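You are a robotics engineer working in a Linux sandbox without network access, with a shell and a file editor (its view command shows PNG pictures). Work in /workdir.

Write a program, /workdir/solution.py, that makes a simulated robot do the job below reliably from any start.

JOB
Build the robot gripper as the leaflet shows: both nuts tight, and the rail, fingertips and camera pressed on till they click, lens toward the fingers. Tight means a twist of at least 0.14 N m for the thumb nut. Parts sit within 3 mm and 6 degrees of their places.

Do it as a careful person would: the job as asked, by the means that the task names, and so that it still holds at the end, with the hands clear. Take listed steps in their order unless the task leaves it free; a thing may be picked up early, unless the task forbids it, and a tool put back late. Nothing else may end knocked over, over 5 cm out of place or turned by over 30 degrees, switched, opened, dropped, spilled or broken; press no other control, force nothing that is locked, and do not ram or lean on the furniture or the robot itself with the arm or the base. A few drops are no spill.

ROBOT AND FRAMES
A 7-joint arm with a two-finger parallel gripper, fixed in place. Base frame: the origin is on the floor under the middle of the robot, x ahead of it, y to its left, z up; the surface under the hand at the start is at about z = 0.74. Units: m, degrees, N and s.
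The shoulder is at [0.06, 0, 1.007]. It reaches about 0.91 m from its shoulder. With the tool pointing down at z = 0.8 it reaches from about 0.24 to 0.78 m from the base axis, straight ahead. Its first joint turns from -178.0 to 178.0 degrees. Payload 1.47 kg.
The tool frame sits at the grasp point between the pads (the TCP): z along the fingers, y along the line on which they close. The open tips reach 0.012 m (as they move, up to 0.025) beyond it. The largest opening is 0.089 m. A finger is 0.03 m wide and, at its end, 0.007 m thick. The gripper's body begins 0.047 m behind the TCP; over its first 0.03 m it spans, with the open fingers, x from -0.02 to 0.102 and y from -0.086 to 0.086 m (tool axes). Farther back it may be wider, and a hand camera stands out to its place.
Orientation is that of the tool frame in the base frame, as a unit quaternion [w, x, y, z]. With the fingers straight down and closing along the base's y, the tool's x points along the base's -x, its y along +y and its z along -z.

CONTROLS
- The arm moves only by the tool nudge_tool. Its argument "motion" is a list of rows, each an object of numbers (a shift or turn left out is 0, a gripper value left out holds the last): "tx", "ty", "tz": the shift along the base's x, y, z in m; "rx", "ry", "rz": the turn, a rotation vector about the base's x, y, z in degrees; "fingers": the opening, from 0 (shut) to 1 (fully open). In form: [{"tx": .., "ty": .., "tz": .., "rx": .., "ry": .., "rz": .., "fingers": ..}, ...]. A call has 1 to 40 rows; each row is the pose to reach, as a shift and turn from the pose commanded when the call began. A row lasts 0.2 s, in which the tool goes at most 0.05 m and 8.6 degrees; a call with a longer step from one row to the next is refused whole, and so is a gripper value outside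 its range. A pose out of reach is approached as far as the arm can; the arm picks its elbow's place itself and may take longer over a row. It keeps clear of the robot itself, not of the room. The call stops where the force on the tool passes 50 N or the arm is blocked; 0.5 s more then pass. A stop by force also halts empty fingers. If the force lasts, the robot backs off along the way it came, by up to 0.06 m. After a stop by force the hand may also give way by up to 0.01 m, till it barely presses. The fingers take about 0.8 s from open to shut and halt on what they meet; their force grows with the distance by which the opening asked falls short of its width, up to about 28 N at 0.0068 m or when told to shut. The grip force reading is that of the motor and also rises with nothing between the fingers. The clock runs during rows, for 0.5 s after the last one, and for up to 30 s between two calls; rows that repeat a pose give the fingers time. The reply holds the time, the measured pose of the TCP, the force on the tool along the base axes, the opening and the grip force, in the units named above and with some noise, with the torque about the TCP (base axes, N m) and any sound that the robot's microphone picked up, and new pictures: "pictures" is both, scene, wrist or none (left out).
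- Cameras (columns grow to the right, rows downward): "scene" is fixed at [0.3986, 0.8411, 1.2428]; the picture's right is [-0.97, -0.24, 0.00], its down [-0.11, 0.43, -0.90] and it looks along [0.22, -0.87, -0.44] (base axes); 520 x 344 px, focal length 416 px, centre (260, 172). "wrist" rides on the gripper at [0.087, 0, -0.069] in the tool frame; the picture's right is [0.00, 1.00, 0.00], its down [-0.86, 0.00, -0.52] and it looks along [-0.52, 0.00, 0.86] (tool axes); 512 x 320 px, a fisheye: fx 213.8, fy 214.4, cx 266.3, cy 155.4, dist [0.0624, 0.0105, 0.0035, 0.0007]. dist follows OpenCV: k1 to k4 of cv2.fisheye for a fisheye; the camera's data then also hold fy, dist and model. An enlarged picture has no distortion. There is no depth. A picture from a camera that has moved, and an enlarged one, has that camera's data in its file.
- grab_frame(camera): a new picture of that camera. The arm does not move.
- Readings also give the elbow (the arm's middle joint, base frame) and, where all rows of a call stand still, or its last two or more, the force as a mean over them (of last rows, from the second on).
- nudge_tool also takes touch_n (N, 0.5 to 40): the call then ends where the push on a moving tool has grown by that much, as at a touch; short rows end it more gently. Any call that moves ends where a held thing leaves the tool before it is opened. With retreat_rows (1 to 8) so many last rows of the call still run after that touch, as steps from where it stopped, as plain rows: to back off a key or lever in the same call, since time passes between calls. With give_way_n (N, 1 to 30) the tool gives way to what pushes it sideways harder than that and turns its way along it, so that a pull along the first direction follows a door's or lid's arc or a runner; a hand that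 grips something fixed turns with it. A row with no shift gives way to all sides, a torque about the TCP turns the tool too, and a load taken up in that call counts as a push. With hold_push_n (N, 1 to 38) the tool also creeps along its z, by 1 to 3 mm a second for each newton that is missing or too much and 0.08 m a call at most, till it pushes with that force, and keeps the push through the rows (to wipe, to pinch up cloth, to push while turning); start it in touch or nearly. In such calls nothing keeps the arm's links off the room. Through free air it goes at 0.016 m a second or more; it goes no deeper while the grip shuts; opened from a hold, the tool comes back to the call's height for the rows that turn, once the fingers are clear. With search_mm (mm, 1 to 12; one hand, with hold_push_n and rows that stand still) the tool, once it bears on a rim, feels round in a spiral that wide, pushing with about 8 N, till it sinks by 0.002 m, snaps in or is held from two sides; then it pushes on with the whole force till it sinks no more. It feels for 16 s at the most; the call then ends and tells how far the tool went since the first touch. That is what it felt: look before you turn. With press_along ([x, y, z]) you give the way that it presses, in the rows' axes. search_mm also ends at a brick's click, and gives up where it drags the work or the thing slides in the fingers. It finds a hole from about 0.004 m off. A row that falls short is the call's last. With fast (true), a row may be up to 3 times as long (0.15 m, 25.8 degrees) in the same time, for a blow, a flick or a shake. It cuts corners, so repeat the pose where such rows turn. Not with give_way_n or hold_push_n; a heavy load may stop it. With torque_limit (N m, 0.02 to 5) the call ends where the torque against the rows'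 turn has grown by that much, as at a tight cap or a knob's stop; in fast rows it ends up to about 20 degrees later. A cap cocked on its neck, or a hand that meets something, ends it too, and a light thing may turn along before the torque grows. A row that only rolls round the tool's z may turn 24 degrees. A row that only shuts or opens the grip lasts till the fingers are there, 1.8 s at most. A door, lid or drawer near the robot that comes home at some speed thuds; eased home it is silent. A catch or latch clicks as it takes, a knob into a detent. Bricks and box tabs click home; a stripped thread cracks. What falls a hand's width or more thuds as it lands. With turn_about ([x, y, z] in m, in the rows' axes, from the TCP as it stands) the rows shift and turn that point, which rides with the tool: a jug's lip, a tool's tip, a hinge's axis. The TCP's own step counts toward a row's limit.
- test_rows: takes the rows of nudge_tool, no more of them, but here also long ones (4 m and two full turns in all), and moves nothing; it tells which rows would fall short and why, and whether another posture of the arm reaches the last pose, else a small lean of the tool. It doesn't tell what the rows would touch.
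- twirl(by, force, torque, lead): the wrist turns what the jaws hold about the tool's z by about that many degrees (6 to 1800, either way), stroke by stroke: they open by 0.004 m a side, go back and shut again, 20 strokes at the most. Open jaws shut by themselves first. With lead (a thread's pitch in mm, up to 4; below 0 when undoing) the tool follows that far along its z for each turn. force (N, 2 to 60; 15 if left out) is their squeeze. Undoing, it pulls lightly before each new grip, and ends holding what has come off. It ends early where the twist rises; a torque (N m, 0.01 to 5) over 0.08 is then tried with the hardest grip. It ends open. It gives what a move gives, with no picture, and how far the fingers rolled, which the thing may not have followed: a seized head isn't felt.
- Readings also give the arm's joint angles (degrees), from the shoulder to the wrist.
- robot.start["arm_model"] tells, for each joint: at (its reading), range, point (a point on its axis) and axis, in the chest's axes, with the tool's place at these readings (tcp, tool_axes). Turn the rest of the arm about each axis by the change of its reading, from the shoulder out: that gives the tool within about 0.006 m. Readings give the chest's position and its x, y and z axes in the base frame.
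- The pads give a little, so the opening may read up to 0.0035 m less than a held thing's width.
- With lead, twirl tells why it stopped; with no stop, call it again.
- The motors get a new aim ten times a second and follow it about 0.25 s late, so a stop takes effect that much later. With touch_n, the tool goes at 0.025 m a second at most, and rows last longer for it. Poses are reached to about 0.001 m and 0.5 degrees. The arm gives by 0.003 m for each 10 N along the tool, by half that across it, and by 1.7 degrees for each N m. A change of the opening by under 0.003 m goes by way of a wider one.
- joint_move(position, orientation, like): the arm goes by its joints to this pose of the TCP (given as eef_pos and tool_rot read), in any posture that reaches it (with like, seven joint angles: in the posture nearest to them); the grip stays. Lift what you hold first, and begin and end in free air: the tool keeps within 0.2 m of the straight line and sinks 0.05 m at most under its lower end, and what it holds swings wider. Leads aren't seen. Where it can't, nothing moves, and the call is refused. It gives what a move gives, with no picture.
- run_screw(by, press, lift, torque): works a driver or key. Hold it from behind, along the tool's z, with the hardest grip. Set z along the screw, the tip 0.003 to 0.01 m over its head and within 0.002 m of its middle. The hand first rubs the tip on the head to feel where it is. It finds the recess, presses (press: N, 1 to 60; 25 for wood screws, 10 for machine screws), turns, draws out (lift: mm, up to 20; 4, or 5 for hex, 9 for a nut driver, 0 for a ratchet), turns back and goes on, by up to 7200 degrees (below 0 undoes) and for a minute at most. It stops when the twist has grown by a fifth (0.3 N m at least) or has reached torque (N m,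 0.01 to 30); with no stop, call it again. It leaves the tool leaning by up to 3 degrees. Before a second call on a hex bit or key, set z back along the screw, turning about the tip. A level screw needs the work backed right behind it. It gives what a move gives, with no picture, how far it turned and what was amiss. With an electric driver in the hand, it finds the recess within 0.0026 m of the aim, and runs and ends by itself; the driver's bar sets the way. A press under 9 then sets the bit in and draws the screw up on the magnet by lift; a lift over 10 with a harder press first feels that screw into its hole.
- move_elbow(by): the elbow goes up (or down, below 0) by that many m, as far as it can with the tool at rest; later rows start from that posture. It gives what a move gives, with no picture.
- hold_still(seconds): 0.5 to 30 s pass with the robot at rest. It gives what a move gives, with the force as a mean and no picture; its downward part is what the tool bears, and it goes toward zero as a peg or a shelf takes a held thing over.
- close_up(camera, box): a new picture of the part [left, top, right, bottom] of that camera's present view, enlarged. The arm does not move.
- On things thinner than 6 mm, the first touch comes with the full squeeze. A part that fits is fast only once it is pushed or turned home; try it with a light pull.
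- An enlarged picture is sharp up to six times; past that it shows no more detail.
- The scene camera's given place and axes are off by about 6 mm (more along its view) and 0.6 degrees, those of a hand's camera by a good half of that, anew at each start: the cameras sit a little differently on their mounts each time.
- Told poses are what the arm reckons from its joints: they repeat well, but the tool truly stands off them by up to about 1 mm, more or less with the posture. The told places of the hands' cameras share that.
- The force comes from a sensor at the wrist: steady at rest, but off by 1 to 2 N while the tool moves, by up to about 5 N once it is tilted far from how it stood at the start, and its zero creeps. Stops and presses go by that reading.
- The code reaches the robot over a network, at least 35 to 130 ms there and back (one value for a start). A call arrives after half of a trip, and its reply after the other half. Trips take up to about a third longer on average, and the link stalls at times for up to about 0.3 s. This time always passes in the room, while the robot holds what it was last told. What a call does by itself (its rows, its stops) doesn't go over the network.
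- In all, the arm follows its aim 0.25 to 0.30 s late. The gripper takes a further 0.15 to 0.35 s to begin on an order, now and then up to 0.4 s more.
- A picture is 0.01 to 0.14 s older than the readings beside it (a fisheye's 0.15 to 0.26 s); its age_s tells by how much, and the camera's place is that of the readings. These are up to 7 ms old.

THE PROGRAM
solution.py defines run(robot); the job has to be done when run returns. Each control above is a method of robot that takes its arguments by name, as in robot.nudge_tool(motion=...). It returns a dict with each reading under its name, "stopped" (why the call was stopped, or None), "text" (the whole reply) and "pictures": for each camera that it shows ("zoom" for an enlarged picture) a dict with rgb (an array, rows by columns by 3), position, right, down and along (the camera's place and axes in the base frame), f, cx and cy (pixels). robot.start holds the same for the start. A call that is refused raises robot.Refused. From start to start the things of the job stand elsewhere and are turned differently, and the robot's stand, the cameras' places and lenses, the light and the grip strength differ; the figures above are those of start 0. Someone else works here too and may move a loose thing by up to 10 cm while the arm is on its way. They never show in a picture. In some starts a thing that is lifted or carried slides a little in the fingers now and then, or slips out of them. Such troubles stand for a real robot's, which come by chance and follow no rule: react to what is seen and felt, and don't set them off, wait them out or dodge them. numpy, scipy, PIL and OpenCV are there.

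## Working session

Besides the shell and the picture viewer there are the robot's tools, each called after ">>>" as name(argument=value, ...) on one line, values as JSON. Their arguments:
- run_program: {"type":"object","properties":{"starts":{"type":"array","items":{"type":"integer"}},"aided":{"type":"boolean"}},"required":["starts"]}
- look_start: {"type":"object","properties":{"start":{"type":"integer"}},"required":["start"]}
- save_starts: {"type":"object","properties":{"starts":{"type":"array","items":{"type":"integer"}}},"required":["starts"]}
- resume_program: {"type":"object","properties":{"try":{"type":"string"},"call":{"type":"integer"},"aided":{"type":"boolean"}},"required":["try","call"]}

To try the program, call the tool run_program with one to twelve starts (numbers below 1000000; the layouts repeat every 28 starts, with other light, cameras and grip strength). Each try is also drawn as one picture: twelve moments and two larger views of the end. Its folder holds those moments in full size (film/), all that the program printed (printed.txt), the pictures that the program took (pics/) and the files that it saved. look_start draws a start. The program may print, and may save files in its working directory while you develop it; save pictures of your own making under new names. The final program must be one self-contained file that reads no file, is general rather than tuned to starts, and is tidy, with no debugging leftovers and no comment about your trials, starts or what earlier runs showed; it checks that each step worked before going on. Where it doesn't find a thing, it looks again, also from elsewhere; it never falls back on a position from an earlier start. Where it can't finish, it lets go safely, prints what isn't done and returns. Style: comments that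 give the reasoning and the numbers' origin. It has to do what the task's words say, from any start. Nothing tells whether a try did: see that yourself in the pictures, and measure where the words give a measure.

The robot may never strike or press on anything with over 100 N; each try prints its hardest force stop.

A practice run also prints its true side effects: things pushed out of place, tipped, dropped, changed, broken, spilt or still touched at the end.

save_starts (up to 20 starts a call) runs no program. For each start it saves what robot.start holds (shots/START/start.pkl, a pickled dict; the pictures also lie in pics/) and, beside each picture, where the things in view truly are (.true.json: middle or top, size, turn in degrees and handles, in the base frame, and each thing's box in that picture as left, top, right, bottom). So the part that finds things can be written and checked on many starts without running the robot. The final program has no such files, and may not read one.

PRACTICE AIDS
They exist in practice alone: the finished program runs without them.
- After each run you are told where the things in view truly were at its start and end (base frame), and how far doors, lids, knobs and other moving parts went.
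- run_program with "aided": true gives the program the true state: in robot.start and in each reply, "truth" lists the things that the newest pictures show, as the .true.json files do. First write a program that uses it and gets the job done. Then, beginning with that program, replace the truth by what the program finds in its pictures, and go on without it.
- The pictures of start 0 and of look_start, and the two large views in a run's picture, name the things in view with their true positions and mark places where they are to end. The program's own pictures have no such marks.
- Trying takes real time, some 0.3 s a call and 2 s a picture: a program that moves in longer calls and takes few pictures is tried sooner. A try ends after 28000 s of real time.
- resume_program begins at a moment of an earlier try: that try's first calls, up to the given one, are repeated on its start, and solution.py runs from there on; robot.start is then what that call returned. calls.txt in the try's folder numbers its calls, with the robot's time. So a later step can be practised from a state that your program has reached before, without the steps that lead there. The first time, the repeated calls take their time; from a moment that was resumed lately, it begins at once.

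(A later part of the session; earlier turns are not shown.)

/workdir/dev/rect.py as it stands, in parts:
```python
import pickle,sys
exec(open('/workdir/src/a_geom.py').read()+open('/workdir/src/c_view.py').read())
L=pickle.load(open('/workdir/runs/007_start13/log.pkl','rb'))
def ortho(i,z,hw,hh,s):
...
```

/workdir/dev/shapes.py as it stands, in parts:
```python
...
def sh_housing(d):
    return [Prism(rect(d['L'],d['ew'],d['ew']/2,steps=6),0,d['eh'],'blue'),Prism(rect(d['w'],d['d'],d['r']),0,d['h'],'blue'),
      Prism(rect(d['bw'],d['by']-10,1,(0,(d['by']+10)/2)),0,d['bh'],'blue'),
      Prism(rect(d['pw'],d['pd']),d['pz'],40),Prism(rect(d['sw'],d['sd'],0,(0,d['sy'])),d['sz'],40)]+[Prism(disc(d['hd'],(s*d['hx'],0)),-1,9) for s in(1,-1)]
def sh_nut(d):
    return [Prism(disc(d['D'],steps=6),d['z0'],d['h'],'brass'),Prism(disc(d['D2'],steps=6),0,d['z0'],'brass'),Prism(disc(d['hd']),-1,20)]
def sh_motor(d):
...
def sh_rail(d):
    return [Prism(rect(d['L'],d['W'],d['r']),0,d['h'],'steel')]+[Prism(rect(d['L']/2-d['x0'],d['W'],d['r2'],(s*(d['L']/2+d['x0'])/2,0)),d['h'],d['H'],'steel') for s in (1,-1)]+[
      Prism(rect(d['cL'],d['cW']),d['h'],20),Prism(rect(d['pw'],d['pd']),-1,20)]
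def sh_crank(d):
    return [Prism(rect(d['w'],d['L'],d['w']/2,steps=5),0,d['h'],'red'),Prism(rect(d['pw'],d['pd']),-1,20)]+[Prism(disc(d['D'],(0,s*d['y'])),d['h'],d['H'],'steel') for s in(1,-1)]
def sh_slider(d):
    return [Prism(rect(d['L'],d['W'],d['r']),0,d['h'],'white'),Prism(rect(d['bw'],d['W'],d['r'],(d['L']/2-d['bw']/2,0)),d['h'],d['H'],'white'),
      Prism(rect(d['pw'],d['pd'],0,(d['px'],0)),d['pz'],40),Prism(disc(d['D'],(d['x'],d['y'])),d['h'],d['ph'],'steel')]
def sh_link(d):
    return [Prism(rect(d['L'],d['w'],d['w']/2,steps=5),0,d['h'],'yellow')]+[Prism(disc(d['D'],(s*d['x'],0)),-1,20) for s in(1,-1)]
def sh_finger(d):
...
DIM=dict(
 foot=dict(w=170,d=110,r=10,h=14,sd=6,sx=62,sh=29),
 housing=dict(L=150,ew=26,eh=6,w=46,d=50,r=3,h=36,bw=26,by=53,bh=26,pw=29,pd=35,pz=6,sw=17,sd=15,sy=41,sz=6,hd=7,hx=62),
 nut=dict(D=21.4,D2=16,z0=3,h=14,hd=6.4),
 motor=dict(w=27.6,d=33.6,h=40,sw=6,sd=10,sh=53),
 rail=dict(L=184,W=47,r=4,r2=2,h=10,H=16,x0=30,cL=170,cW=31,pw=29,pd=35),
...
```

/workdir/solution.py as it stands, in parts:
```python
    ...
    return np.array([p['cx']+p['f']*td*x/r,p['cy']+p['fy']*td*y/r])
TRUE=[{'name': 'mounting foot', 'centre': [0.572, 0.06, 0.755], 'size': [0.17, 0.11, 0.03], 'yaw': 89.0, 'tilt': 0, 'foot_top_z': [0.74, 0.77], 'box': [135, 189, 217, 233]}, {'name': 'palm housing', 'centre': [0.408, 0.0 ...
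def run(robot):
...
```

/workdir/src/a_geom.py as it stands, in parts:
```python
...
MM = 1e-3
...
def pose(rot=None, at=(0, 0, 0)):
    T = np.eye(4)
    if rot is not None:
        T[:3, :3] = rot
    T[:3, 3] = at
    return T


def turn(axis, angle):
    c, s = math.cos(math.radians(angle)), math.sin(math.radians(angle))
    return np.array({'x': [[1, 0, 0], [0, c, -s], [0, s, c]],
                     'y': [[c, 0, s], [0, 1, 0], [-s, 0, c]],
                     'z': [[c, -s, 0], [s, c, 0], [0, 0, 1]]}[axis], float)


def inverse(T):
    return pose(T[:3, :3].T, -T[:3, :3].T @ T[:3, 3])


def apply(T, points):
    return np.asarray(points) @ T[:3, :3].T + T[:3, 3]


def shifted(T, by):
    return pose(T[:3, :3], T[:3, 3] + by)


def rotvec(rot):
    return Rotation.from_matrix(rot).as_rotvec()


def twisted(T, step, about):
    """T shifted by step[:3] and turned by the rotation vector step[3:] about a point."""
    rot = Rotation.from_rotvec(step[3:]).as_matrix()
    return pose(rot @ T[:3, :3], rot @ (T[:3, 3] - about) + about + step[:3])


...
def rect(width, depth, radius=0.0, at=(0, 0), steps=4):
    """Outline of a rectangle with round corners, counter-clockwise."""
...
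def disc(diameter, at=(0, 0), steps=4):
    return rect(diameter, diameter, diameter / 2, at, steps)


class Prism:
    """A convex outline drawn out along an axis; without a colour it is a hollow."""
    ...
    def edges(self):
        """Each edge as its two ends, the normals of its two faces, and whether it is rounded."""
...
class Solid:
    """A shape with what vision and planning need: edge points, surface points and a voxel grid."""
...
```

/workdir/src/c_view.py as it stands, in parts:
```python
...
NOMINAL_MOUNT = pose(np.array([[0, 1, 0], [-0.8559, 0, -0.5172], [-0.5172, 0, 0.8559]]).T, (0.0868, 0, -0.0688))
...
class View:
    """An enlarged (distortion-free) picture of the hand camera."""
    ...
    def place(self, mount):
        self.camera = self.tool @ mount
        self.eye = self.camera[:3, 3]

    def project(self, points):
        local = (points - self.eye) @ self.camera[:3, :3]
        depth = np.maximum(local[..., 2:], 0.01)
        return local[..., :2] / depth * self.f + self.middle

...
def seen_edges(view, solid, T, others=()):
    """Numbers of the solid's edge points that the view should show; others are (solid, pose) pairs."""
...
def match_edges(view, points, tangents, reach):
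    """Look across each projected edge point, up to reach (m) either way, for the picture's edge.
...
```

View /tmp/a.png

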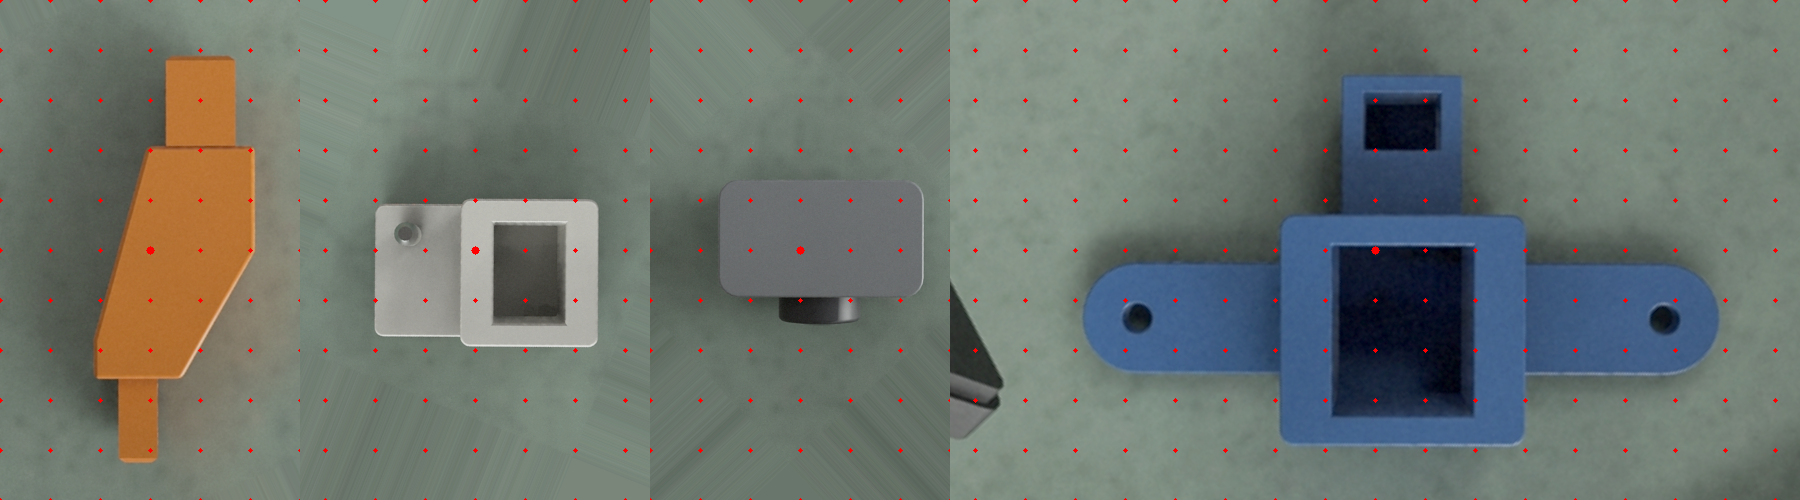

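```bash
cd /workdir; cat > dev/ba.py <<'E'
import pickle,sys,time
exec(open('/workdir/src/a_geom.py').read()+open('/workdir/src/c_view.py').read()+open('/workdir/dev/shapes.py').read())
np.set_printoptions(precision=2,suppress=True,linewidth=200)
L=pickle.load(open('/workdir/runs/007_start13/log.pkl','rb'))
DIM['finger'].update(xc=11,zc=40,xd=-4,xe=-22,xf=-22,zf=58,z1=66,tx=-13,pw=14.5)
DIM['housing'].update(w=50,d=47,bw=26,by=54.5,bh=24,sw=17,sd=13,sy=44)
DIM['slider'].update(bw=28,px=10,pd=21,x=-17)
def allpts(prisms,counts=None):
    out=[];cs=[];k=0
    for p in prisms:
        for (a,b,_,_),_ in p.edges():
            c=max(1,round(np.linalg.norm(b-a)/(1.0*MM))) if counts is None else counts[k]; k+=1; cs.append(c)
            out.append(a+(b-a)*((np.arange(c)+.5)/c)[:,None])
    return np.vstack(out),cs
names=list(DIM); V=[View(l['pic'],NOMINAL_MOUNT) for l in L]; vn=[l['name'].split()[-1] for l in L]
tool0=[v.tool.copy() for v in V]
P={}
for n in names:
    t=L[vn.index(n)]['t']; S=Solid(globals()['sh_'+n](DIM[n]))
    R=turn('z',t['yaw'])@(turn('x',90) if n=='finger' else np.eye(3))
    P[n]=pose(R,np.array(t['centre'])-R@S.centre)
    P[n][2,3]=t['foot_top_z'][0]+(0.01 if n=='finger' else 0)
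M=NOMINAL_MOUNT@pose(None,(0,0,0)); dv=np.zeros((len(V),3))
# offsets seen in the rectified top views
M=NOMINAL_MOUNT@pose(None,np.array(eval(sys.argv[1]))*MM)
D0={n:dict(DIM[n]) for n in names}
for it,(reach,dims) in enumerate([(5,0),(4,0),(3,0),(2.5,0),(2.5,1),(2,1),(2,1),(1.5,1),(1.2,1),(1,1),(.8,1),(.7,1),(.6,1),(.6,1)]):
    col={};k=6
    for n in names: col[n]=k;k+=4+len(DIM[n])
    cv=k;k+=3*len(V)
    H=np.zeros((k,k));g=np.zeros(k);res={}
    for n in names:
        f=globals()['sh_'+n];S=Solid(f(DIM[n]),1.0);p0,cs=allpts(S.prisms);dp=[]
        for key in DIM[n]:
            d=dict(DIM[n]);d[key]+=0.002;dp.append(((allpts(f(d),cs)[0]-p0)/0.002)[S.kept])
        dp=np.array(dp);T=P[n];res[n]=[]
        for i,v in enumerate(V):
            if vn[i]!=n: continue
            v.tool=shifted(tool0[i],dv[i]);v.place(M)
            ix=seen_edges(v,S,T)
            X=apply(T,S.points[ix])
            if n=='post': ix=ix[X[:,2]>0.765];X=apply(T,S.points[ix])
            q,nr,w=match_edges(v,X,S.tangents[ix]@T[:3,:3].T,reach*MM)
            u=v.project(X);sc=v.f/np.linalg.norm(X-v.eye,axis=1)*MM
            r=((q-u)*nr).sum(1)/sc
            G=np.stack([((v.project(X+e*1e-5)-u)*nr).sum(1)/sc/1e-5 for e in np.eye(3)],1)
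            J=np.zeros((len(X),k));Rc=v.camera[:3,:3]
            J[:,:3]=-G@Rc*MM;J[:,3:6]=-np.cross(X-v.eye,G)@Rc*np.pi/180
            c=col[n];J[:,c:c+3]=G*MM;J[:,c+3]=np.cross(X-T[:3,3],G)[:,2]*np.pi/180
            if dims: J[:,c+4:c+4+len(dp)]=np.einsum('kij,ij->ik',dp[:,ix]@T[:3,:3].T,G)
            J[:,cv+3*i:cv+3*i+3]=-G*MM
            w=w/(1+(r/(reach*.3))**2)**2/(0.1**2)*min(1,60/len(X))
            H+=J.T@(J*w[:,None]);g+=J.T@(w*r);res[n]+=list(np.abs(r))
        c=col[n];z0=0.75 if n=='finger' else 0.744 if n=='post' else 0.74
        H[c+2,c+2]+=1/.2**2;g[c+2]+=(z0-T[2,3])/MM/.2**2
        for j,key in enumerate(DIM[n]): H[c+4+j,c+4+j]+=1.;g[c+4+j]+=0.02*(D0[n][key]-DIM[n][key])
    s=1/(.4 if dims else .2)**2
    for j in range(3*len(V)): H[cv+j,cv+j]+=s;g[cv+j]-=s*dv.flat[j]/MM
    x=np.linalg.solve(H+1e-3*np.eye(k),g)*(1.5 if it<8 else 1)
    M=M@pose(Rotation.from_rotvec(np.radians(x[3:6])).as_matrix(),x[:3]*MM);dv+=x[cv:].reshape(-1,3)*MM
    for n in names:
        c=col[n];P[n]=twisted(P[n],np.r_[x[c:c+3]*MM,0,0,np.radians(x[c+3])],P[n][:3,3])
        if dims:
            for j,key in enumerate(DIM[n]): DIM[n][key]+=x[c+4+j]
            d=DIM[n]
    E=inverse(NOMINAL_MOUNT)@M
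    print(it,E[:3,3]/MM,np.degrees(rotvec(E[:3,:3])),dv.std(0)/MM,np.array([np.median(res[n]) for n in names]))
for n in names: print(n,{k:round(float(v),2) for k,v in DIM[n].items()},P[n][:3,3]/MM)
pickle.dump((DIM,P,M,dv),open('/workdir/dev/ba.pkl','wb'))
def overlay(i,crop=256):
    v=V[i];n=vn[i];S=Solid(globals()['sh_'+n](DIM[n]),1.0);im=(255*(L[i]['pic']['rgb'][:,:,::-1]/255.)**.7).astype(np.uint8).copy()
    for u in v.project(apply(P[n],S.points[seen_edges(v,S,P[n])])): cv2.circle(im,tuple((u*16).astype(int)),14,(0,0,255) if n not in('crank','finger') else (255,255,0),-1,cv2.LINE_AA,4)
    return im
ix=[3,2,8,12,16,22,26,31,36,42,48,51,55,56,17,38]
cv2.imwrite('/tmp/a.png',np.vstack([np.hstack([overlay(i)[36:476,36:476] for i in ix[j:j+4]]) for j in range(0,16,4)]))
E
time python3 dev/ba.py "(-3,-3,-3)"
```

```text
0 [-2.87 -3.45 -3.96] [-0.17  0.03  0.04] [0.51 0.49 0.56] [1.49 1.26 1.53 1.51 1.41 1.62 1.77 1.51 1.65 1.32 1.49 1.48]
1 [-2.79 -3.55 -4.28] [-0.22  0.03  0.2 ] [0.58 0.62 0.57] [1.03 0.81 1.16 1.16 1.11 1.02 1.1  0.72 1.07 0.95 1.02 1.1 ]
2 [-2.93 -3.31 -4.53] [-0.16  0.08  0.34] [0.58 0.61 0.58] [0.77 0.61 0.76 0.66 0.81 0.7  0.6  0.43 0.74 0.59 0.7  0.65]
3 [-2.88 -3.04 -4.69] [-0.08  0.07  0.49] [0.57 0.61 0.55] [0.65 0.53 0.6  0.52 0.62 0.51 0.48 0.33 0.6  0.5  0.56 0.53]
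4 [-3.31 -2.77 -3.76] [-0.01  0.22  0.51] [0.71 0.67 0.96] [0.65 0.54 0.58 0.5  0.59 0.51 0.46 0.33 0.6  0.5  0.55 0.53]
5 [-3.38 -2.64 -3.42] [0.01 0.25 0.56] [0.68 0.68 0.93] [0.55 0.47 0.46 0.41 0.46 0.37 0.35 0.22 0.46 0.37 0.42 0.39]
6 [-3.43 -2.82 -2.72] [-0.03  0.27  0.56] [0.73 0.7  1.01] [0.54 0.46 0.45 0.4  0.43 0.35 0.31 0.25 0.45 0.36 0.4  0.37]
7 [-3.36 -3.   -2.07] [-0.09  0.26  0.53] [0.71 0.69 0.94] [0.47 0.39 0.32 0.31 0.34 0.27 0.24 0.18 0.34 0.27 0.32 0.28]
8 [-3.37 -3.11 -1.63] [-0.13  0.26  0.52] [0.7  0.68 0.9 ] [0.43 0.36 0.25 0.26 0.3  0.23 0.22 0.15 0.28 0.22 0.25 0.23]
9 [-3.36 -3.19 -1.23] [-0.15  0.27  0.51] [0.69 0.66 0.83] [0.41 0.34 0.2  0.23 0.29 0.2  0.19 0.13 0.24 0.19 0.23 0.2 ]
10 [-3.37 -3.24 -0.89] [-0.16  0.27  0.5 ] [0.68 0.65 0.74] [0.41 0.34 0.17 0.19 0.29 0.17 0.16 0.11 0.21 0.16 0.19 0.18]
11 [-3.37 -3.24 -0.6 ] [-0.15  0.27  0.5 ] [0.66 0.63 0.67] [0.39 0.34 0.16 0.17 0.29 0.15 0.15 0.1  0.2  0.14 0.18 0.15]
12 [-3.34 -3.24 -0.34] [-0.15  0.27  0.51] [0.65 0.62 0.63] [0.4  0.34 0.14 0.16 0.29 0.14 0.14 0.09 0.18 0.12 0.17 0.13]
13 [-3.35 -3.25 -0.12] [-0.16  0.27  0.51] [0.65 0.62 0.6 ] [0.39 0.33 0.14 0.16 0.3  0.13 0.14 0.09 0.18 0.12 0.18 0.12]
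foot {'w': 167.24, 'd': 108.57, 'r': 8.95, 'h': 14.28, 'sd': 4.5, 'sx': 61.14, 'sh': 28.56} [571.47  59.07 740.63]
housing {'L': 146.28, 'ew': 25.44, 'eh': 5.88, 'w': 47.9, 'd': 45.76, 'r': 1.7, 'h': 35.14, 'bw': 25.46, 'by': 53.03, 'bh': 23.16, 'pw': 27.18, 'pd': 33.45, 'pz': 7.25, 'sw': 15.01, 'sd': 11.14, 'sy': 43.99, 'sz': 6.12, 'hd': 7.0, 'hx': 62.0} [421.25  50.3  739.71]
nut {'D': 20.45, 'D2': 12.71, 'z0': 3.64, 'h': 14.69, 'hd': 6.4} [471.82 267.55 740.07]
motor {'w': 26.2, 'd': 32.95, 'h': 39.11, 'sw': 5.89, 'sd': 9.41, 'sh': 50.93} [694.61  68.63 740.3 ]
rail {'L': 179.81, 'W': 45.63, 'r': 3.39, 'r2': 2.27, 'h': 11.74, 'H': 16.56, 'x0': 28.91, 'cL': 166.19, 'cW': 31.7, 'pw': 27.95, 'pd': 32.63} [633.56 259.32 740.25]
crank {'w': 16.87, 'L': 52.82, 'h': 9.41, 'pw': 6.76, 'pd': 10.64, 'D': 5.66, 'y': 17.96, 'H': 20.18} [534.3  244.21 739.44]
slider {'L': 45.97, 'W': 28.53, 'r': 0.07, 'h': 9.7, 'bw': 26.47, 'H': 27.21, 'pw': 15.56, 'pd': 20.36, 'px': 9.75, 'pz': 11.35, 'D': 4.01, 'x': -16.56, 'y': 8.56, 'ph': 20.2} [ 579.15 -190.59  739.61]
link {'L': 58.86, 'w': 12.62, 'h': 7.0, 'D': 6.2, 'x': 23.0} [ 439.1  -144.19  740.42]
finger {'xa': -10.66, 'xb': 10.73, 'xc': 11.18, 'zc': 39.23, 'xd': -3.44, 'xe': -20.47, 'xf': -19.94, 'zf': 56.89, 'z0': 17.25, 'z1': 64.24, 't': 19.78, 'pw': 14.16, 'pd': 17.38, 'tw': 7.62, 'td': 10.07, 'tx': -11.23, 'H': 82.81} [ 466.56 -222.58  749.99]
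fingertip {'w': 16.74, 'd': 23.68, 'r': 2.05, 'h': 31.06} [ 639.45 -116.88  740.14]
post {'w': 15.95, 'd': 11.25, 'd2': 10.54, 'z0': 46.54, 'z1': 82.9, 'y': 14.05, 'ty': 14.36, 'tw': 10.56, 'td': 8.84, 'H': 94.53} [ 710.22 -277.36  744.  ]
camera {'w': 40.05, 'd': 23.68, 'r': 2.81, 'h': 28.14, 'D': 15.67, 'z': 17.18, 'y': 17.69} [ 450.8  -354.89  740.07]
real	0m12.140s
user	0m21.590s
sys	0m0.607s
```

```bash
cd /workdir; python3 - <<'E'
s=open('dev/shapes.py').read()
s=s.replace("d['pz'],40),Prism(rect(d['sw'],d['sd'],0,(0,d['sy'])),d['sz'],40)]+[Prism(disc(d['hd'],(s*d['hx'],0)),-1,9)","d['pz'],d['h']),Prism(rect(d['sw'],d['sd'],0,(0,d['sy'])),d['sz'],d['bh'])]+[Prism(disc(d['hd'],(s*d['hx'],0)),0,d['eh'])")
s=s.replace("Prism(disc(d['hd']),-1,20)","Prism(disc(d['hd']),0,d['h'])")
s=s.replace("Prism(rect(d['cL'],d['cW']),d['h'],20),Prism(rect(d['pw'],d['pd']),-1,20)]","Prism(rect(d['cL'],d['cW']),d['h'],d['H']),Prism(rect(d['pw'],d['pd']),0,d['h'])]")
s=s.replace("'red'),Prism(rect(d['pw'],d['pd']),-1,20)]","'red'),Prism(rect(d['pw'],d['pd']),0,d['h'])]")
s=s.replace("(d['px'],0)),d['pz'],40)","(d['px'],0)),d['pz'],d['H'])")
s=s.replace("(s*d['x'],0)),-1,20)","(s*d['x'],0)),0,d['h'])")
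open('dev/shapes.py','w').write(s)
E
time OMP_NUM_THREADS=1 python3 dev/ba.py "(3.7,3.4,-4)"
```

```text
0 [ 1.44  3.53 -4.47] [-0.23  0.42  0.21] [0.64 0.59 0.69] [0.6  0.92 0.87 0.77 0.86 0.85 0.84 0.81 0.75 0.67 0.82 0.84]
1 [ 1.01  3.44 -3.68] [-0.2   0.55  0.15] [0.33 0.39 0.31] [0.22 0.25 0.29 0.26 0.28 0.26 0.22 0.2  0.39 0.34 0.31 0.27]
2 [ 1.1   3.46 -3.77] [-0.21  0.52  0.1 ] [0.38 0.39 0.34] [0.15 0.14 0.21 0.19 0.19 0.15 0.14 0.15 0.34 0.14 0.22 0.19]
3 [ 1.05  3.43 -3.65] [-0.21  0.54  0.09] [0.34 0.36 0.31] [0.13 0.13 0.21 0.15 0.17 0.12 0.13 0.13 0.3  0.09 0.18 0.13]
4 [ 0.95  3.19 -3.25] [-0.24  0.57  0.05] [0.37 0.31 0.45] [0.12 0.13 0.22 0.15 0.17 0.13 0.12 0.11 0.26 0.07 0.14 0.13]
5 [ 0.98  3.27 -3.57] [-0.25  0.56  0.06] [0.24 0.21 0.37] [0.12 0.11 0.19 0.07 0.14 0.08 0.09 0.08 0.13 0.07 0.07 0.11]
6 [ 0.99  3.23 -3.6 ] [-0.25  0.56  0.06] [0.27 0.22 0.4 ] [0.12 0.1  0.18 0.04 0.12 0.05 0.08 0.06 0.12 0.06 0.04 0.1 ]
7 [ 1.03  3.24 -3.67] [-0.25  0.54  0.07] [0.25 0.2  0.38] [0.11 0.1  0.17 0.03 0.13 0.05 0.08 0.06 0.11 0.06 0.04 0.09]
8 [ 1.05  3.25 -3.7 ] [-0.25  0.54  0.07] [0.26 0.2  0.38] [0.11 0.1  0.16 0.02 0.12 0.05 0.08 0.06 0.11 0.06 0.03 0.08]
9 [ 1.07  3.28 -3.73] [-0.24  0.53  0.07] [0.26 0.2  0.37] [0.11 0.09 0.16 0.02 0.12 0.05 0.07 0.05 0.1  0.06 0.03 0.08]
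10 [ 1.1   3.31 -3.76] [-0.23  0.52  0.07] [0.26 0.19 0.36] [0.1  0.09 0.15 0.02 0.12 0.05 0.07 0.05 0.11 0.06 0.03 0.07]
11 [ 1.11  3.33 -3.8 ] [-0.22  0.52  0.07] [0.25 0.19 0.35] [0.1  0.09 0.14 0.02 0.11 0.04 0.06 0.04 0.1  0.05 0.03 0.07]
12 [ 1.12  3.35 -3.83] [-0.22  0.52  0.07] [0.25 0.19 0.34] [0.1  0.09 0.13 0.02 0.11 0.04 0.05 0.04 0.1  0.05 0.03 0.07]
13 [ 1.13  3.37 -3.87] [-0.21  0.51  0.07] [0.25 0.18 0.33] [0.1  0.08 0.13 0.02 0.11 0.04 0.04 0.04 0.1  0.05 0.03 0.06]
foot {'w': 170.96, 'd': 110.8, 'r': 9.95, 'h': 13.96, 'sd': 5.93, 'sx': 62.35, 'sh': 29.06} [572.29  60.43 740.62]
housing {'L': 150.41, 'ew': 25.93, 'eh': 5.73, 'w': 50.0, 'd': 46.86, 'r': 2.7, 'h': 35.9, 'bw': 26.04, 'by': 54.18, 'bh': 23.78, 'pw': 28.94, 'pd': 34.89, 'pz': 5.92, 'sw': 16.65, 'sd': 12.22, 'sy': 44.11, 'sz': 8.28, 'hd': 6.9, 'hx': 62.32} [421.17  51.51 739.86]
nut {'D': 21.74, 'D2': 16.47, 'z0': 3.6, 'h': 13.5, 'hd': 6.74} [472.01 268.74 740.04]
motor {'w': 28.29, 'd': 34.32, 'h': 39.74, 'sw': 6.18, 'sd': 10.1, 'sh': 51.87} [693.86  69.71 740.24]
rail {'L': 184.7, 'W': 47.43, 'r': 2.94, 'r2': 3.31, 'h': 9.6, 'H': 15.6, 'x0': 30.24, 'cL': 171.98, 'cW': 31.12, 'pw': 28.91, 'pd': 34.84} [634.34 259.72 739.98]
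crank {'w': 17.95, 'L': 54.32, 'h': 9.55, 'pw': 6.55, 'pd': 10.5, 'D': 4.98, 'y': 18.13, 'H': 20.08} [534.5  244.89 739.95]
slider {'L': 48.33, 'W': 30.32, 'r': 1.95, 'h': 9.86, 'bw': 28.18, 'H': 27.96, 'pw': 14.7, 'pd': 20.62, 'px': 10.09, 'pz': 10.42, 'D': 4.92, 'x': -16.11, 'y': 8.16, 'ph': 20.36} [ 579.11 -191.92  739.96]
link {'L': 59.39, 'w': 12.97, 'h': 7.63, 'D': 6.2, 'x': 23.2} [ 439.67 -144.12  739.89]
finger {'xa': -10.44, 'xb': 10.94, 'xc': 10.61, 'zc': 38.7, 'xd': -3.88, 'xe': -22.04, 'xf': -21.35, 'zf': 56.87, 'z0': 18.02, 'z1': 65.37, 't': 20.17, 'pw': 14.08, 'pd': 20.11, 'tw': 8.12, 'td': 14.06, 'tx': -13.06, 'H': 83.17} [ 466.72 -220.81  749.94]
fingertip {'w': 17.9, 'd': 24.09, 'r': 2.25, 'h': 31.78} [ 638.4  -116.31  740.  ]
post {'w': 16.05, 'd': 12.02, 'd2': 12.05, 'z0': 49.81, 'z1': 81.97, 'y': 14.07, 'ty': 14.12, 'tw': 10.09, 'td': 8.12, 'H': 92.92} [ 710.18 -277.62  744.  ]
camera {'w': 41.7, 'd': 24.03, 'r': 3.81, 'h': 30.25, 'D': 17.78, 'z': 17.61, 'y': 17.88} [ 450.3  -353.31  739.7 ]
real	0m12.324s
user	0m11.758s
sys	0m0.560s
```

View /tmp/a.png

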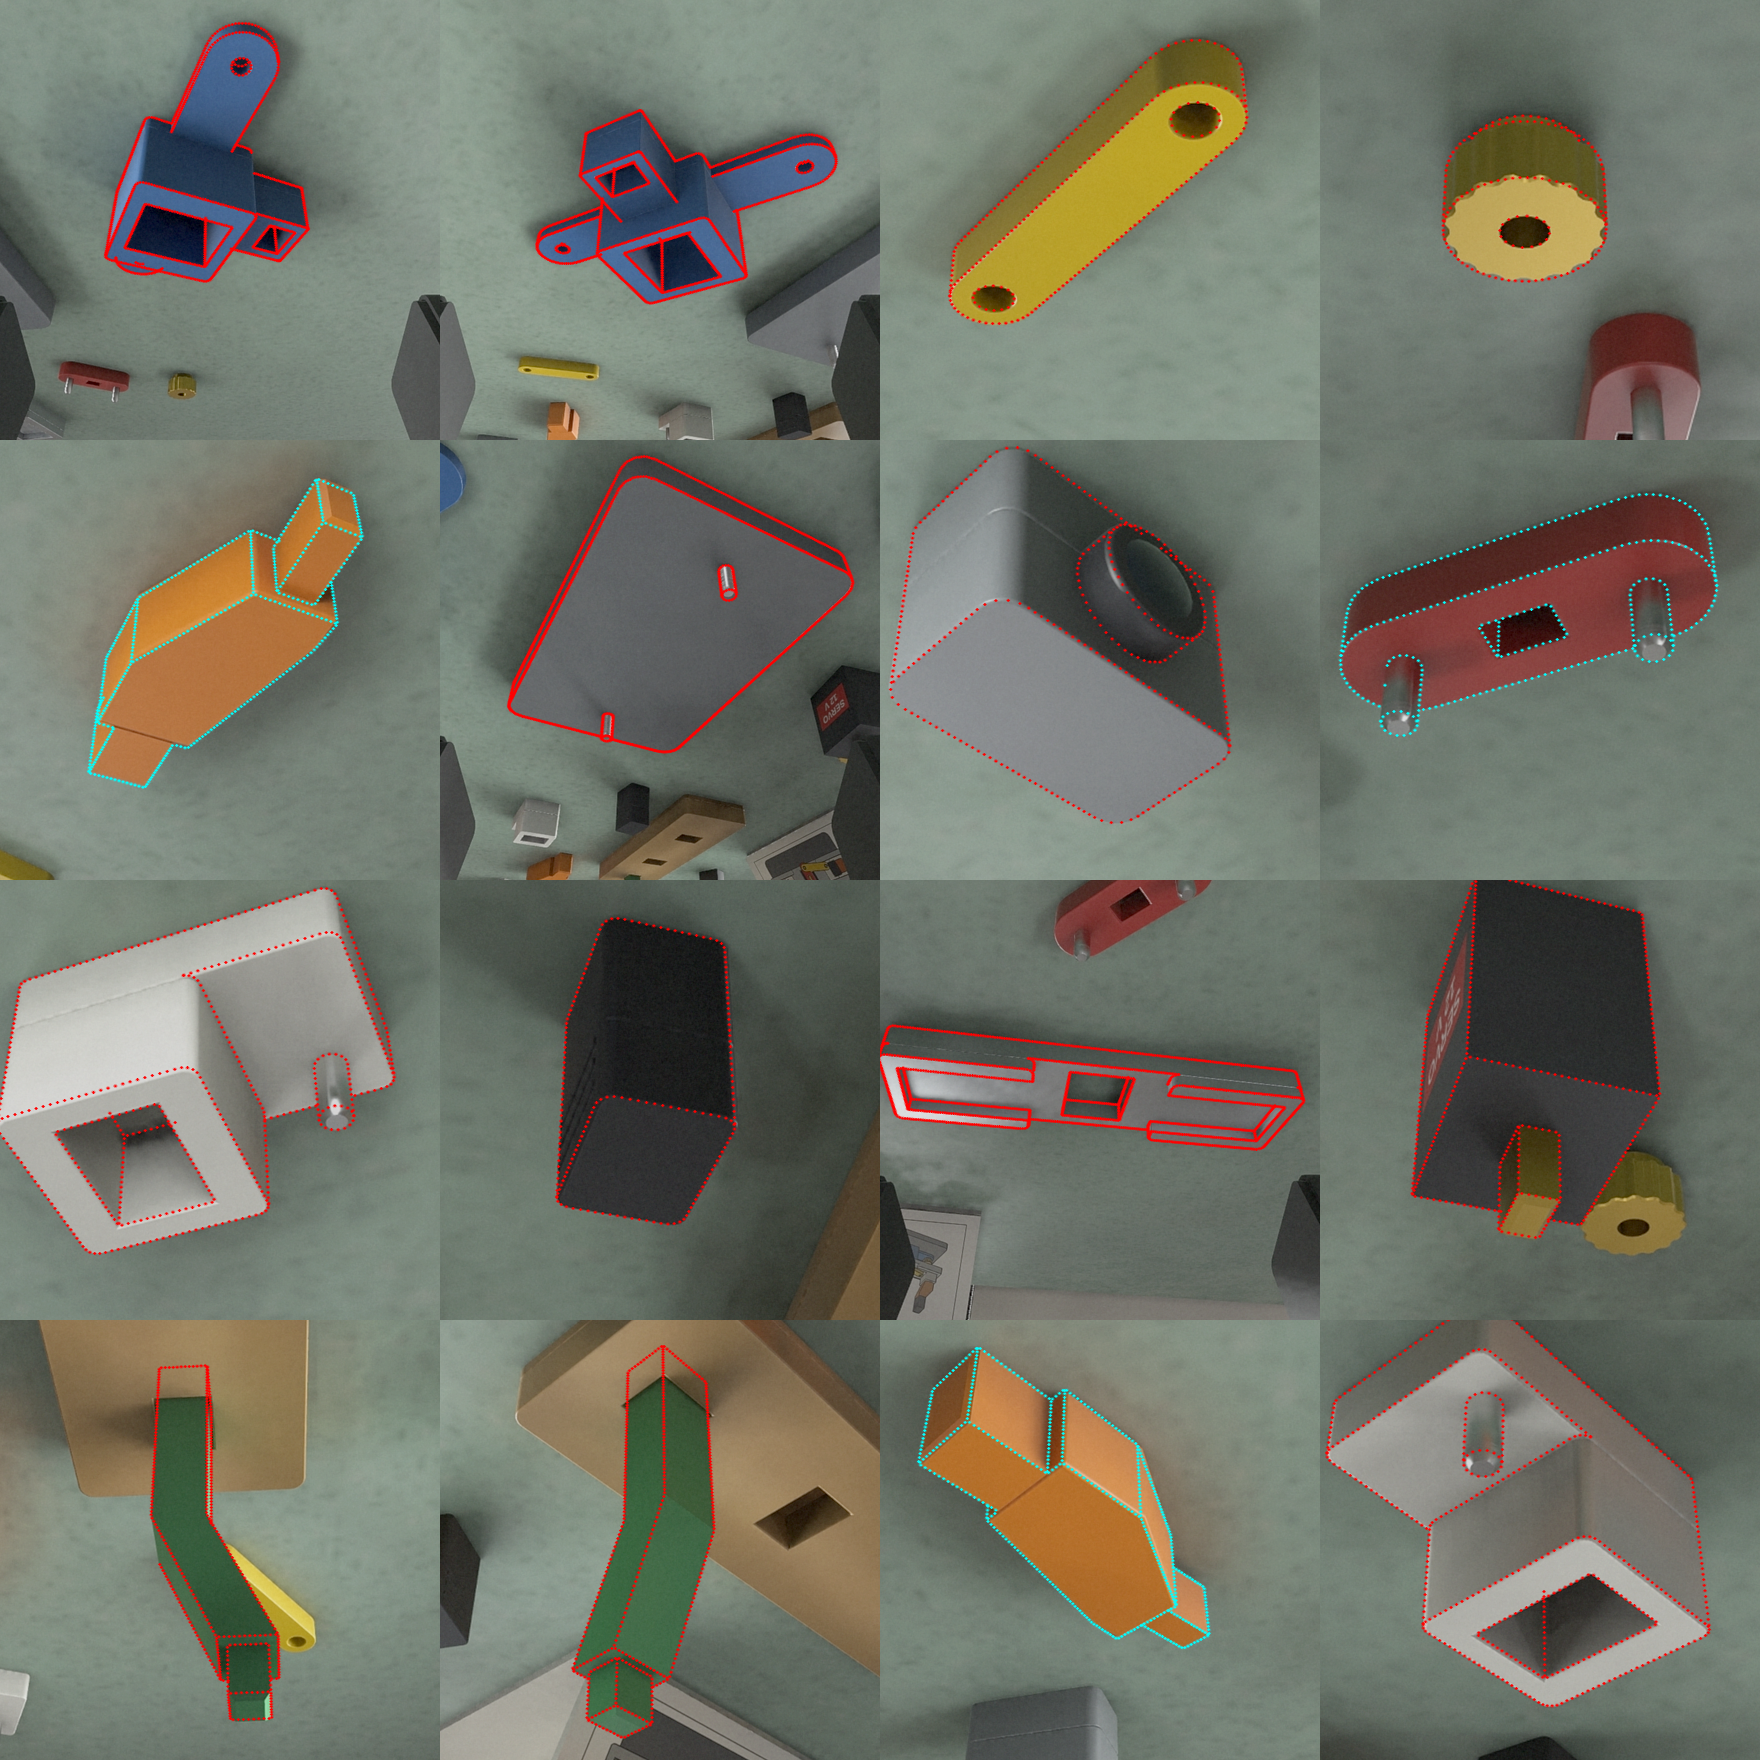

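```bash
cd /workdir; python3 - <<'E'
s=open('dev/ba.py').read()
s=s.replace("H[c+2,c+2]+=1/.2**2;g[c+2]+=(z0-T[2,3])/MM/.2**2","H[c+2,c+2]+=1/2**2;g[c+2]+=(z0-T[2,3])/MM/2**2")
s=s.replace("    s=1/(.4 if","""    for n,key,val in (('motor','w',28),('motor','d',34),('foot','sx',62),('housing','hx',62),('link','x',23),('crank','y',18),('post','w',16)):
        j=col[n]+4+list(DIM[n]).index(key);H[j,j]+=1e4;g[j]+=1e4*(val-DIM[n][key])
    s=1/(.4 if""").replace("(.6,1),(.6,1)]","(.6,1),(.6,1),(.6,1),(.6,1),(.5,1),(.5,1),(.5,1)]")
open('dev/ba.py','w').write(s)
E
OMP_NUM_THREADS=1 python3 dev/ba.py "(1.1,3.4,-3)" | tail -13
cat > solution.py <<'E'
import numpy as np, cv2, os, pickle
from scipy.spatial.transform import Rotation as Rot
def R_of(q): return Rot.from_quat([q[1],q[2],q[3],q[0]]).as_matrix()
def q_of(R):
    q=Rot.from_matrix(R).as_quat(); return [float(v) for v in (q[3],q[0],q[1],q[2])]
def Rz(a): return Rot.from_euler('z',a,degrees=True).as_matrix()
def Ry(a): return Rot.from_euler('y',a,degrees=True).as_matrix()
DOWN=np.diag([1.,-1,-1])
def run(robot):
    log=[]
    def shot(tag,box,cam='wrist'):
        z=robot.close_up(camera=cam,box=box); log.append(dict(tag=tag,pic=z['pictures']['zoom'],r={k:v for k,v in r.items() if k not in('pictures','text','truth')}))
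    r=robot.joint_move(position=[0.45,0.45,0.86],orientation=q_of(Rz(45)@DOWN)); print(r['text'])
    r=robot.hold_still(seconds=0.5)
    shot('open',[116,120,416,320]); shot('openL',[116,180,236,300]); shot('openR',[296,180,416,300])
    for f in (0.7,0.45,0.2,0.0):
        r=robot.nudge_tool(motion=[dict(fingers=f)]*2); print(f,r['t'],r['finger_gap'],r['grip_force'])
        shot(f,[166,130,366,320])
    r=robot.nudge_tool(motion=[dict(tz=-0.04),dict(tz=-0.08)])
    for f in (0.0,0.15,0.3,0.45,0.6,0.8,1.0):
        r=robot.nudge_tool(motion=[dict(fingers=f)]*2); t0=r['t']
        r=robot.nudge_tool(motion=[dict(tz=-0.002*k) for k in range(1,18)],touch_n=3); print(f,r['t']-t0,r['finger_gap'],r['eef_pos'],r['ft_force'],r['stopped'])
        if f==0: print(r['text'])
        r=robot.hold_still(seconds=0.5); print('   ',r['eef_pos'],r['mean force'])
        r=robot.nudge_tool(motion=[dict(tz=0.008)]); print('   ',r['eef_pos'])
    # side views of the hand
    for az,f in ((0,1.0),(0,0.25),(90,1.0),(90,0.25)):
        p=robot.start['pictures']['scene']; c=p['position']+p['along']*0.75; c[2]=0.95
        a=np.degrees(np.arctan2(p['along'][1],p['along'][0]))
        r=robot.nudge_tool(motion=[dict(tz=0.04*k,fingers=f) for k in range(1,3)])
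        r=robot.joint_move(position=[0.25,0.55,1.1],orientation=q_of(Rz(a+180-az)@DOWN))
        r=robot.hold_still(seconds=0.5)
        d=np.array(r['eef_pos'])+[0,0,0.08]-p['position']; u=p['cx']+p['f']*(d@p['right'])/(d@p['along']); v=p['cy']+p['f']*(d@p['down'])/(d@p['along']); h=p['f']*0.14/(d@p['along'])
        print(u,v,h)
        shot(('side',az,f),[max(0,int(u-h)),max(0,int(v-h)),int(u+h),int(v+h)],'scene')
    r=robot.test_rows(motion=[dict(tx=0.5),dict(tx=0.5,tz=-0.2)]); print(r)
    pickle.dump(log,open('log.pkl','wb'))
E
```

```text
18 [ 1.14  3.44 -2.69] [-0.2   0.51  0.07] [0.18 0.14 0.23] [0.1  0.08 0.12 0.02 0.11 0.04 0.03 0.04 0.08 0.04 0.03 0.05]
foot {'w': 169.76, 'd': 110.03, 'r': 9.83, 'h': 13.79, 'sd': 5.94, 'sx': 62.0, 'sh': 28.81} [572.21  60.45 741.71]
housing {'L': 149.65, 'ew': 25.81, 'eh': 5.74, 'w': 49.75, 'd': 46.67, 'r': 2.76, 'h': 35.74, 'bw': 25.9, 'by': 53.9, 'bh': 23.69, 'pw': 28.78, 'pd': 34.71, 'pz': 5.89, 'sw': 16.57, 'sd': 12.14, 'sy': 43.89, 'sz': 8.25, 'hd': 6.87, 'hx': 62.0} [421.11  51.54 739.77]
nut {'D': 21.47, 'D2': 16.26, 'z0': 3.56, 'h': 13.49, 'hd': 6.69} [471.98 268.74 740.21]
motor {'w': 28.0, 'd': 34.0, 'h': 39.36, 'sw': 6.11, 'sd': 10.0, 'sh': 51.36} [693.78  69.71 741.09]
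rail {'L': 183.74, 'W': 47.19, 'r': 2.86, 'r2': 3.25, 'h': 9.54, 'H': 15.52, 'x0': 30.09, 'cL': 171.1, 'cW': 30.98, 'pw': 28.74, 'pd': 34.68} [634.33 259.71 740.03]
crank {'w': 17.82, 'L': 53.92, 'h': 9.49, 'pw': 6.49, 'pd': 10.45, 'D': 4.97, 'y': 18.0, 'H': 19.92} [534.49 244.88 740.06]
slider {'L': 48.02, 'W': 30.12, 'r': 1.96, 'h': 9.75, 'bw': 28.0, 'H': 27.75, 'pw': 14.61, 'pd': 20.45, 'px': 10.02, 'pz': 10.37, 'D': 4.97, 'x': -16.0, 'y': 8.05, 'ph': 20.1} [ 579.1  -191.91  740.07]
link {'L': 58.98, 'w': 12.88, 'h': 7.57, 'D': 6.15, 'x': 23.0} [ 439.64 -144.1   739.95]
finger {'xa': -10.47, 'xb': 10.83, 'xc': 10.62, 'zc': 38.71, 'xd': -4.67, 'xe': -21.86, 'xf': -21.35, 'zf': 56.57, 'z0': 17.89, 'z1': 65.06, 't': 19.82, 'pw': 13.99, 'pd': 19.96, 'tw': 8.09, 'td': 13.98, 'tx': -13.02, 'H': 82.66} [ 466.89 -221.    749.87]
fingertip {'w': 17.81, 'd': 23.9, 'r': 2.1, 'h': 31.52} [ 638.4  -116.31  740.2 ]
post {'w': 16.0, 'd': 11.95, 'd2': 11.98, 'z0': 49.51, 'z1': 81.5, 'y': 14.0, 'ty': 14.05, 'tw': 10.04, 'td': 8.08, 'H': 92.38} [ 710.26 -277.63  744.21]
camera {'w': 41.58, 'd': 23.95, 'r': 4.02, 'h': 30.09, 'D': 17.74, 'z': 17.56, 'y': 17.8} [ 450.27 -353.36  739.3 ]
```

>>> run_program(starts=[13], aided=true)

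```text
start 13: the program ran to its end; ended at 71 s after 59 calls; force stops 0; side effects: none; picture: runs/008_start13/film.png
truly, at the start (base frame, m): mounting foot middle [0.572, 0.06, 0.755], turned 89.0 degrees; palm housing middle [0.408, 0.059, 0.758], turned 57.0 degrees; servo motor middle [0.694, 0.069, 0.767], turned -171.0 degrees; servo crank middle [0.535, 0.244, 0.75], turned -130.0 degrees; finger slider middle [0.614, -0.421, 0.754], turned 158.0 degrees; drive link middle [0.727, -0.369, 0.744], turned -57.0 degrees; gripper finger middle [0.485, -0.259, 0.75], turned 34.0 degrees; finger slider middle [0.579, -0.192, 0.754], turned 91.0 degrees; drive link middle [0.44, -0.145, 0.744], turned 13.0 degrees; gripper finger middle [0.631, -0.325, 0.75], turned -2.0 degrees; camera post middle [0.717, -0.278, 0.791], turned -90.0 degrees; thumb nut middle [0.472, 0.268, 0.747], turned -120.0 degrees; slide rail middle [0.634, 0.259, 0.748], turned -85.0 degrees; rubber fingertip middle [0.809, -0.275, 0.756], turned -29.0 degrees; rubber fingertip middle [0.639, -0.117, 0.756], turned 172.0 degrees; wrist camera middle [0.451, -0.357, 0.755], turned 5.0 degrees
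truly, at the end (base frame, m): mounting foot middle [0.572, 0.06, 0.755], turned 89.0 degrees; palm housing middle [0.408, 0.059, 0.758], turned 57.0 degrees; servo motor middle [0.694, 0.069, 0.767], turned -171.0 degrees; servo crank middle [0.535, 0.244, 0.75], turned -130.0 degrees; finger slider middle [0.614, -0.421, 0.754], turned 158.0 degrees; drive link middle [0.727, -0.369, 0.744], turned -57.0 degrees; gripper finger middle [0.485, -0.259, 0.75], turned 34.0 degrees; finger slider middle [0.579, -0.192, 0.754], turned 91.0 degrees; drive link middle [0.44, -0.145, 0.744], turned 13.0 degrees; gripper finger middle [0.631, -0.325, 0.75], turned -2.0 degrees; camera post middle [0.717, -0.278, 0.791], turned -90.0 degrees; thumb nut middle [0.74, 0.024, 0.747], turned -110.0 degrees; thumb nut middle [0.472, 0.268, 0.747], turned -120.0 degrees; slide rail middle [0.634, 0.259, 0.748], turned -85.0 degrees; rubber fingertip middle [0.809, -0.275, 0.756], turned -29.0 degrees; rubber fingertip middle [0.639, -0.117, 0.756], turned 172.0 degrees
hes the last pose from here)', 'would fall short': 'row 1, 2 (row 1: the arm is stretched; short by 0.383 m and 0.0 degrees; no clear posture reaches the last pose from here)', 'truth': [{'name': 'mounting foot', 'centre': [0.572, 0.06, 0.755], 'size': [0.17, 0.11, 0.03], 'yaw': 89.0, 'tilt': 0, 'foot_top_z': [0.74, 0.77]}, {'name': 'palm housing', 'centre': [0.408, 0.059, 0.758], 'size': [0.15, 0.078, 0.036], 'yaw': 57.0, 'tilt': 0, 'foot_top_z': [0.74, 0.776]}, {'name': 'servo motor', 'centre': [0.694, 0.069, 0.767], 'size': [0.028, 0.034, 0.054], 'yaw': -171.0, 'tilt': 0, 'foot_top_z': [0.74, 0.793]}, {'name': 'servo crank', 'centre': [0.535, 0.244, 0.75], 'size': [0.018, 0.054, 0.021], 'yaw': -130.0, 'tilt': 0, 'foot_top_z':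 [0.74, 0.761]}, {'name': 'finger slider', 'centre': [0.614, -0.421, 0.754], 'size': [0.048, 0.03, 0.028], 'yaw': 158.0, 'tilt': 0, 'foot_top_z': [0.74, 0.768]}, {'name': 'drive link', 'centre': [0.727, -0.369, 0.744], 'size': [0.059, 0.013, 0.008], 'yaw': -57.0, 'tilt': 0, 'foot_top_z': [0.74, 0.748]}, {'name': 'gripper finger', 'centre': [0.485, -0.259, 0.75], 'size': [0.033, 0.02, 0.084], 'yaw': 34.0, 'tilt': 90, 'foot_top_z': [0.74, 0.76]}, {'name': 'finger slider', 'centre': [0.579, -0.192, 0.754], 'size': [0.048, 0.03, 0.028], 'yaw': 91.0, 'tilt': 0, 'foot_top_z': [0.74, 0.768]}, {'name': 'drive link', 'centre': [0.44, -0.145, 0.744], 'size': [0.059, 0.013, 0.008], 'yaw': 13.0, 'tilt': 0, 'foot_top_z': [0.74, 0.748]}, {'name': 'gripper finger', 'centre': [0.631, -0.325, 0.75], 'size': [0.033, 0.02, 0.084], 'yaw': -2.0, 'tilt': 90, 'foot_top_z': [0.74, 0.76]}, {'name': 'camera post', 'centre': [0.717, -0.278, 0.791], 'size': [0.016, 0.026, 0.094], 'yaw': -90.0, 'tilt': 0, 'foot_top_z': [0.744, 0.838]}, {'name': 'thumb nut', 'centre': [0.472, 0.268, 0.747], 'size': [0.022, 0.022, 0.014], 'yaw': -120.0, 'tilt': 0, 'foot_top_z': [0.74, 0.754]}, {'name': 'slide rail', 'centre': [0.634, 0.259, 0.748], 'size': [0.184, 0.047, 0.016], 'yaw': -85.0, 'tilt': 0, 'foot_top_z': [0.74, 0.756]}, {'name': 'rubber fingertip', 'centre': [0.809, -0.275, 0.756], 'size': [0.018, 0.024, 0.032], 'yaw': -29.0, 'tilt': 0, 'foot_top_z': [0.74, 0.772]}, {'name': 'rubber fingertip', 'centre': [0.639, -0.117, 0.756], 'size': [0.018, 0.024, 0.032], 'yaw': 172.0, 'tilt': 0, 'foot_top_z': [0.74, 0.772]}, {'name': 'wrist camera', 'centre': [0.451, -0.357, 0.755], 'size': [0.042, 0.03, 0.03], 'yaw': 5.0, 'tilt': 0, 'foot_top_z': [0.74, 0.77]}], 'pictures': {}}
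```

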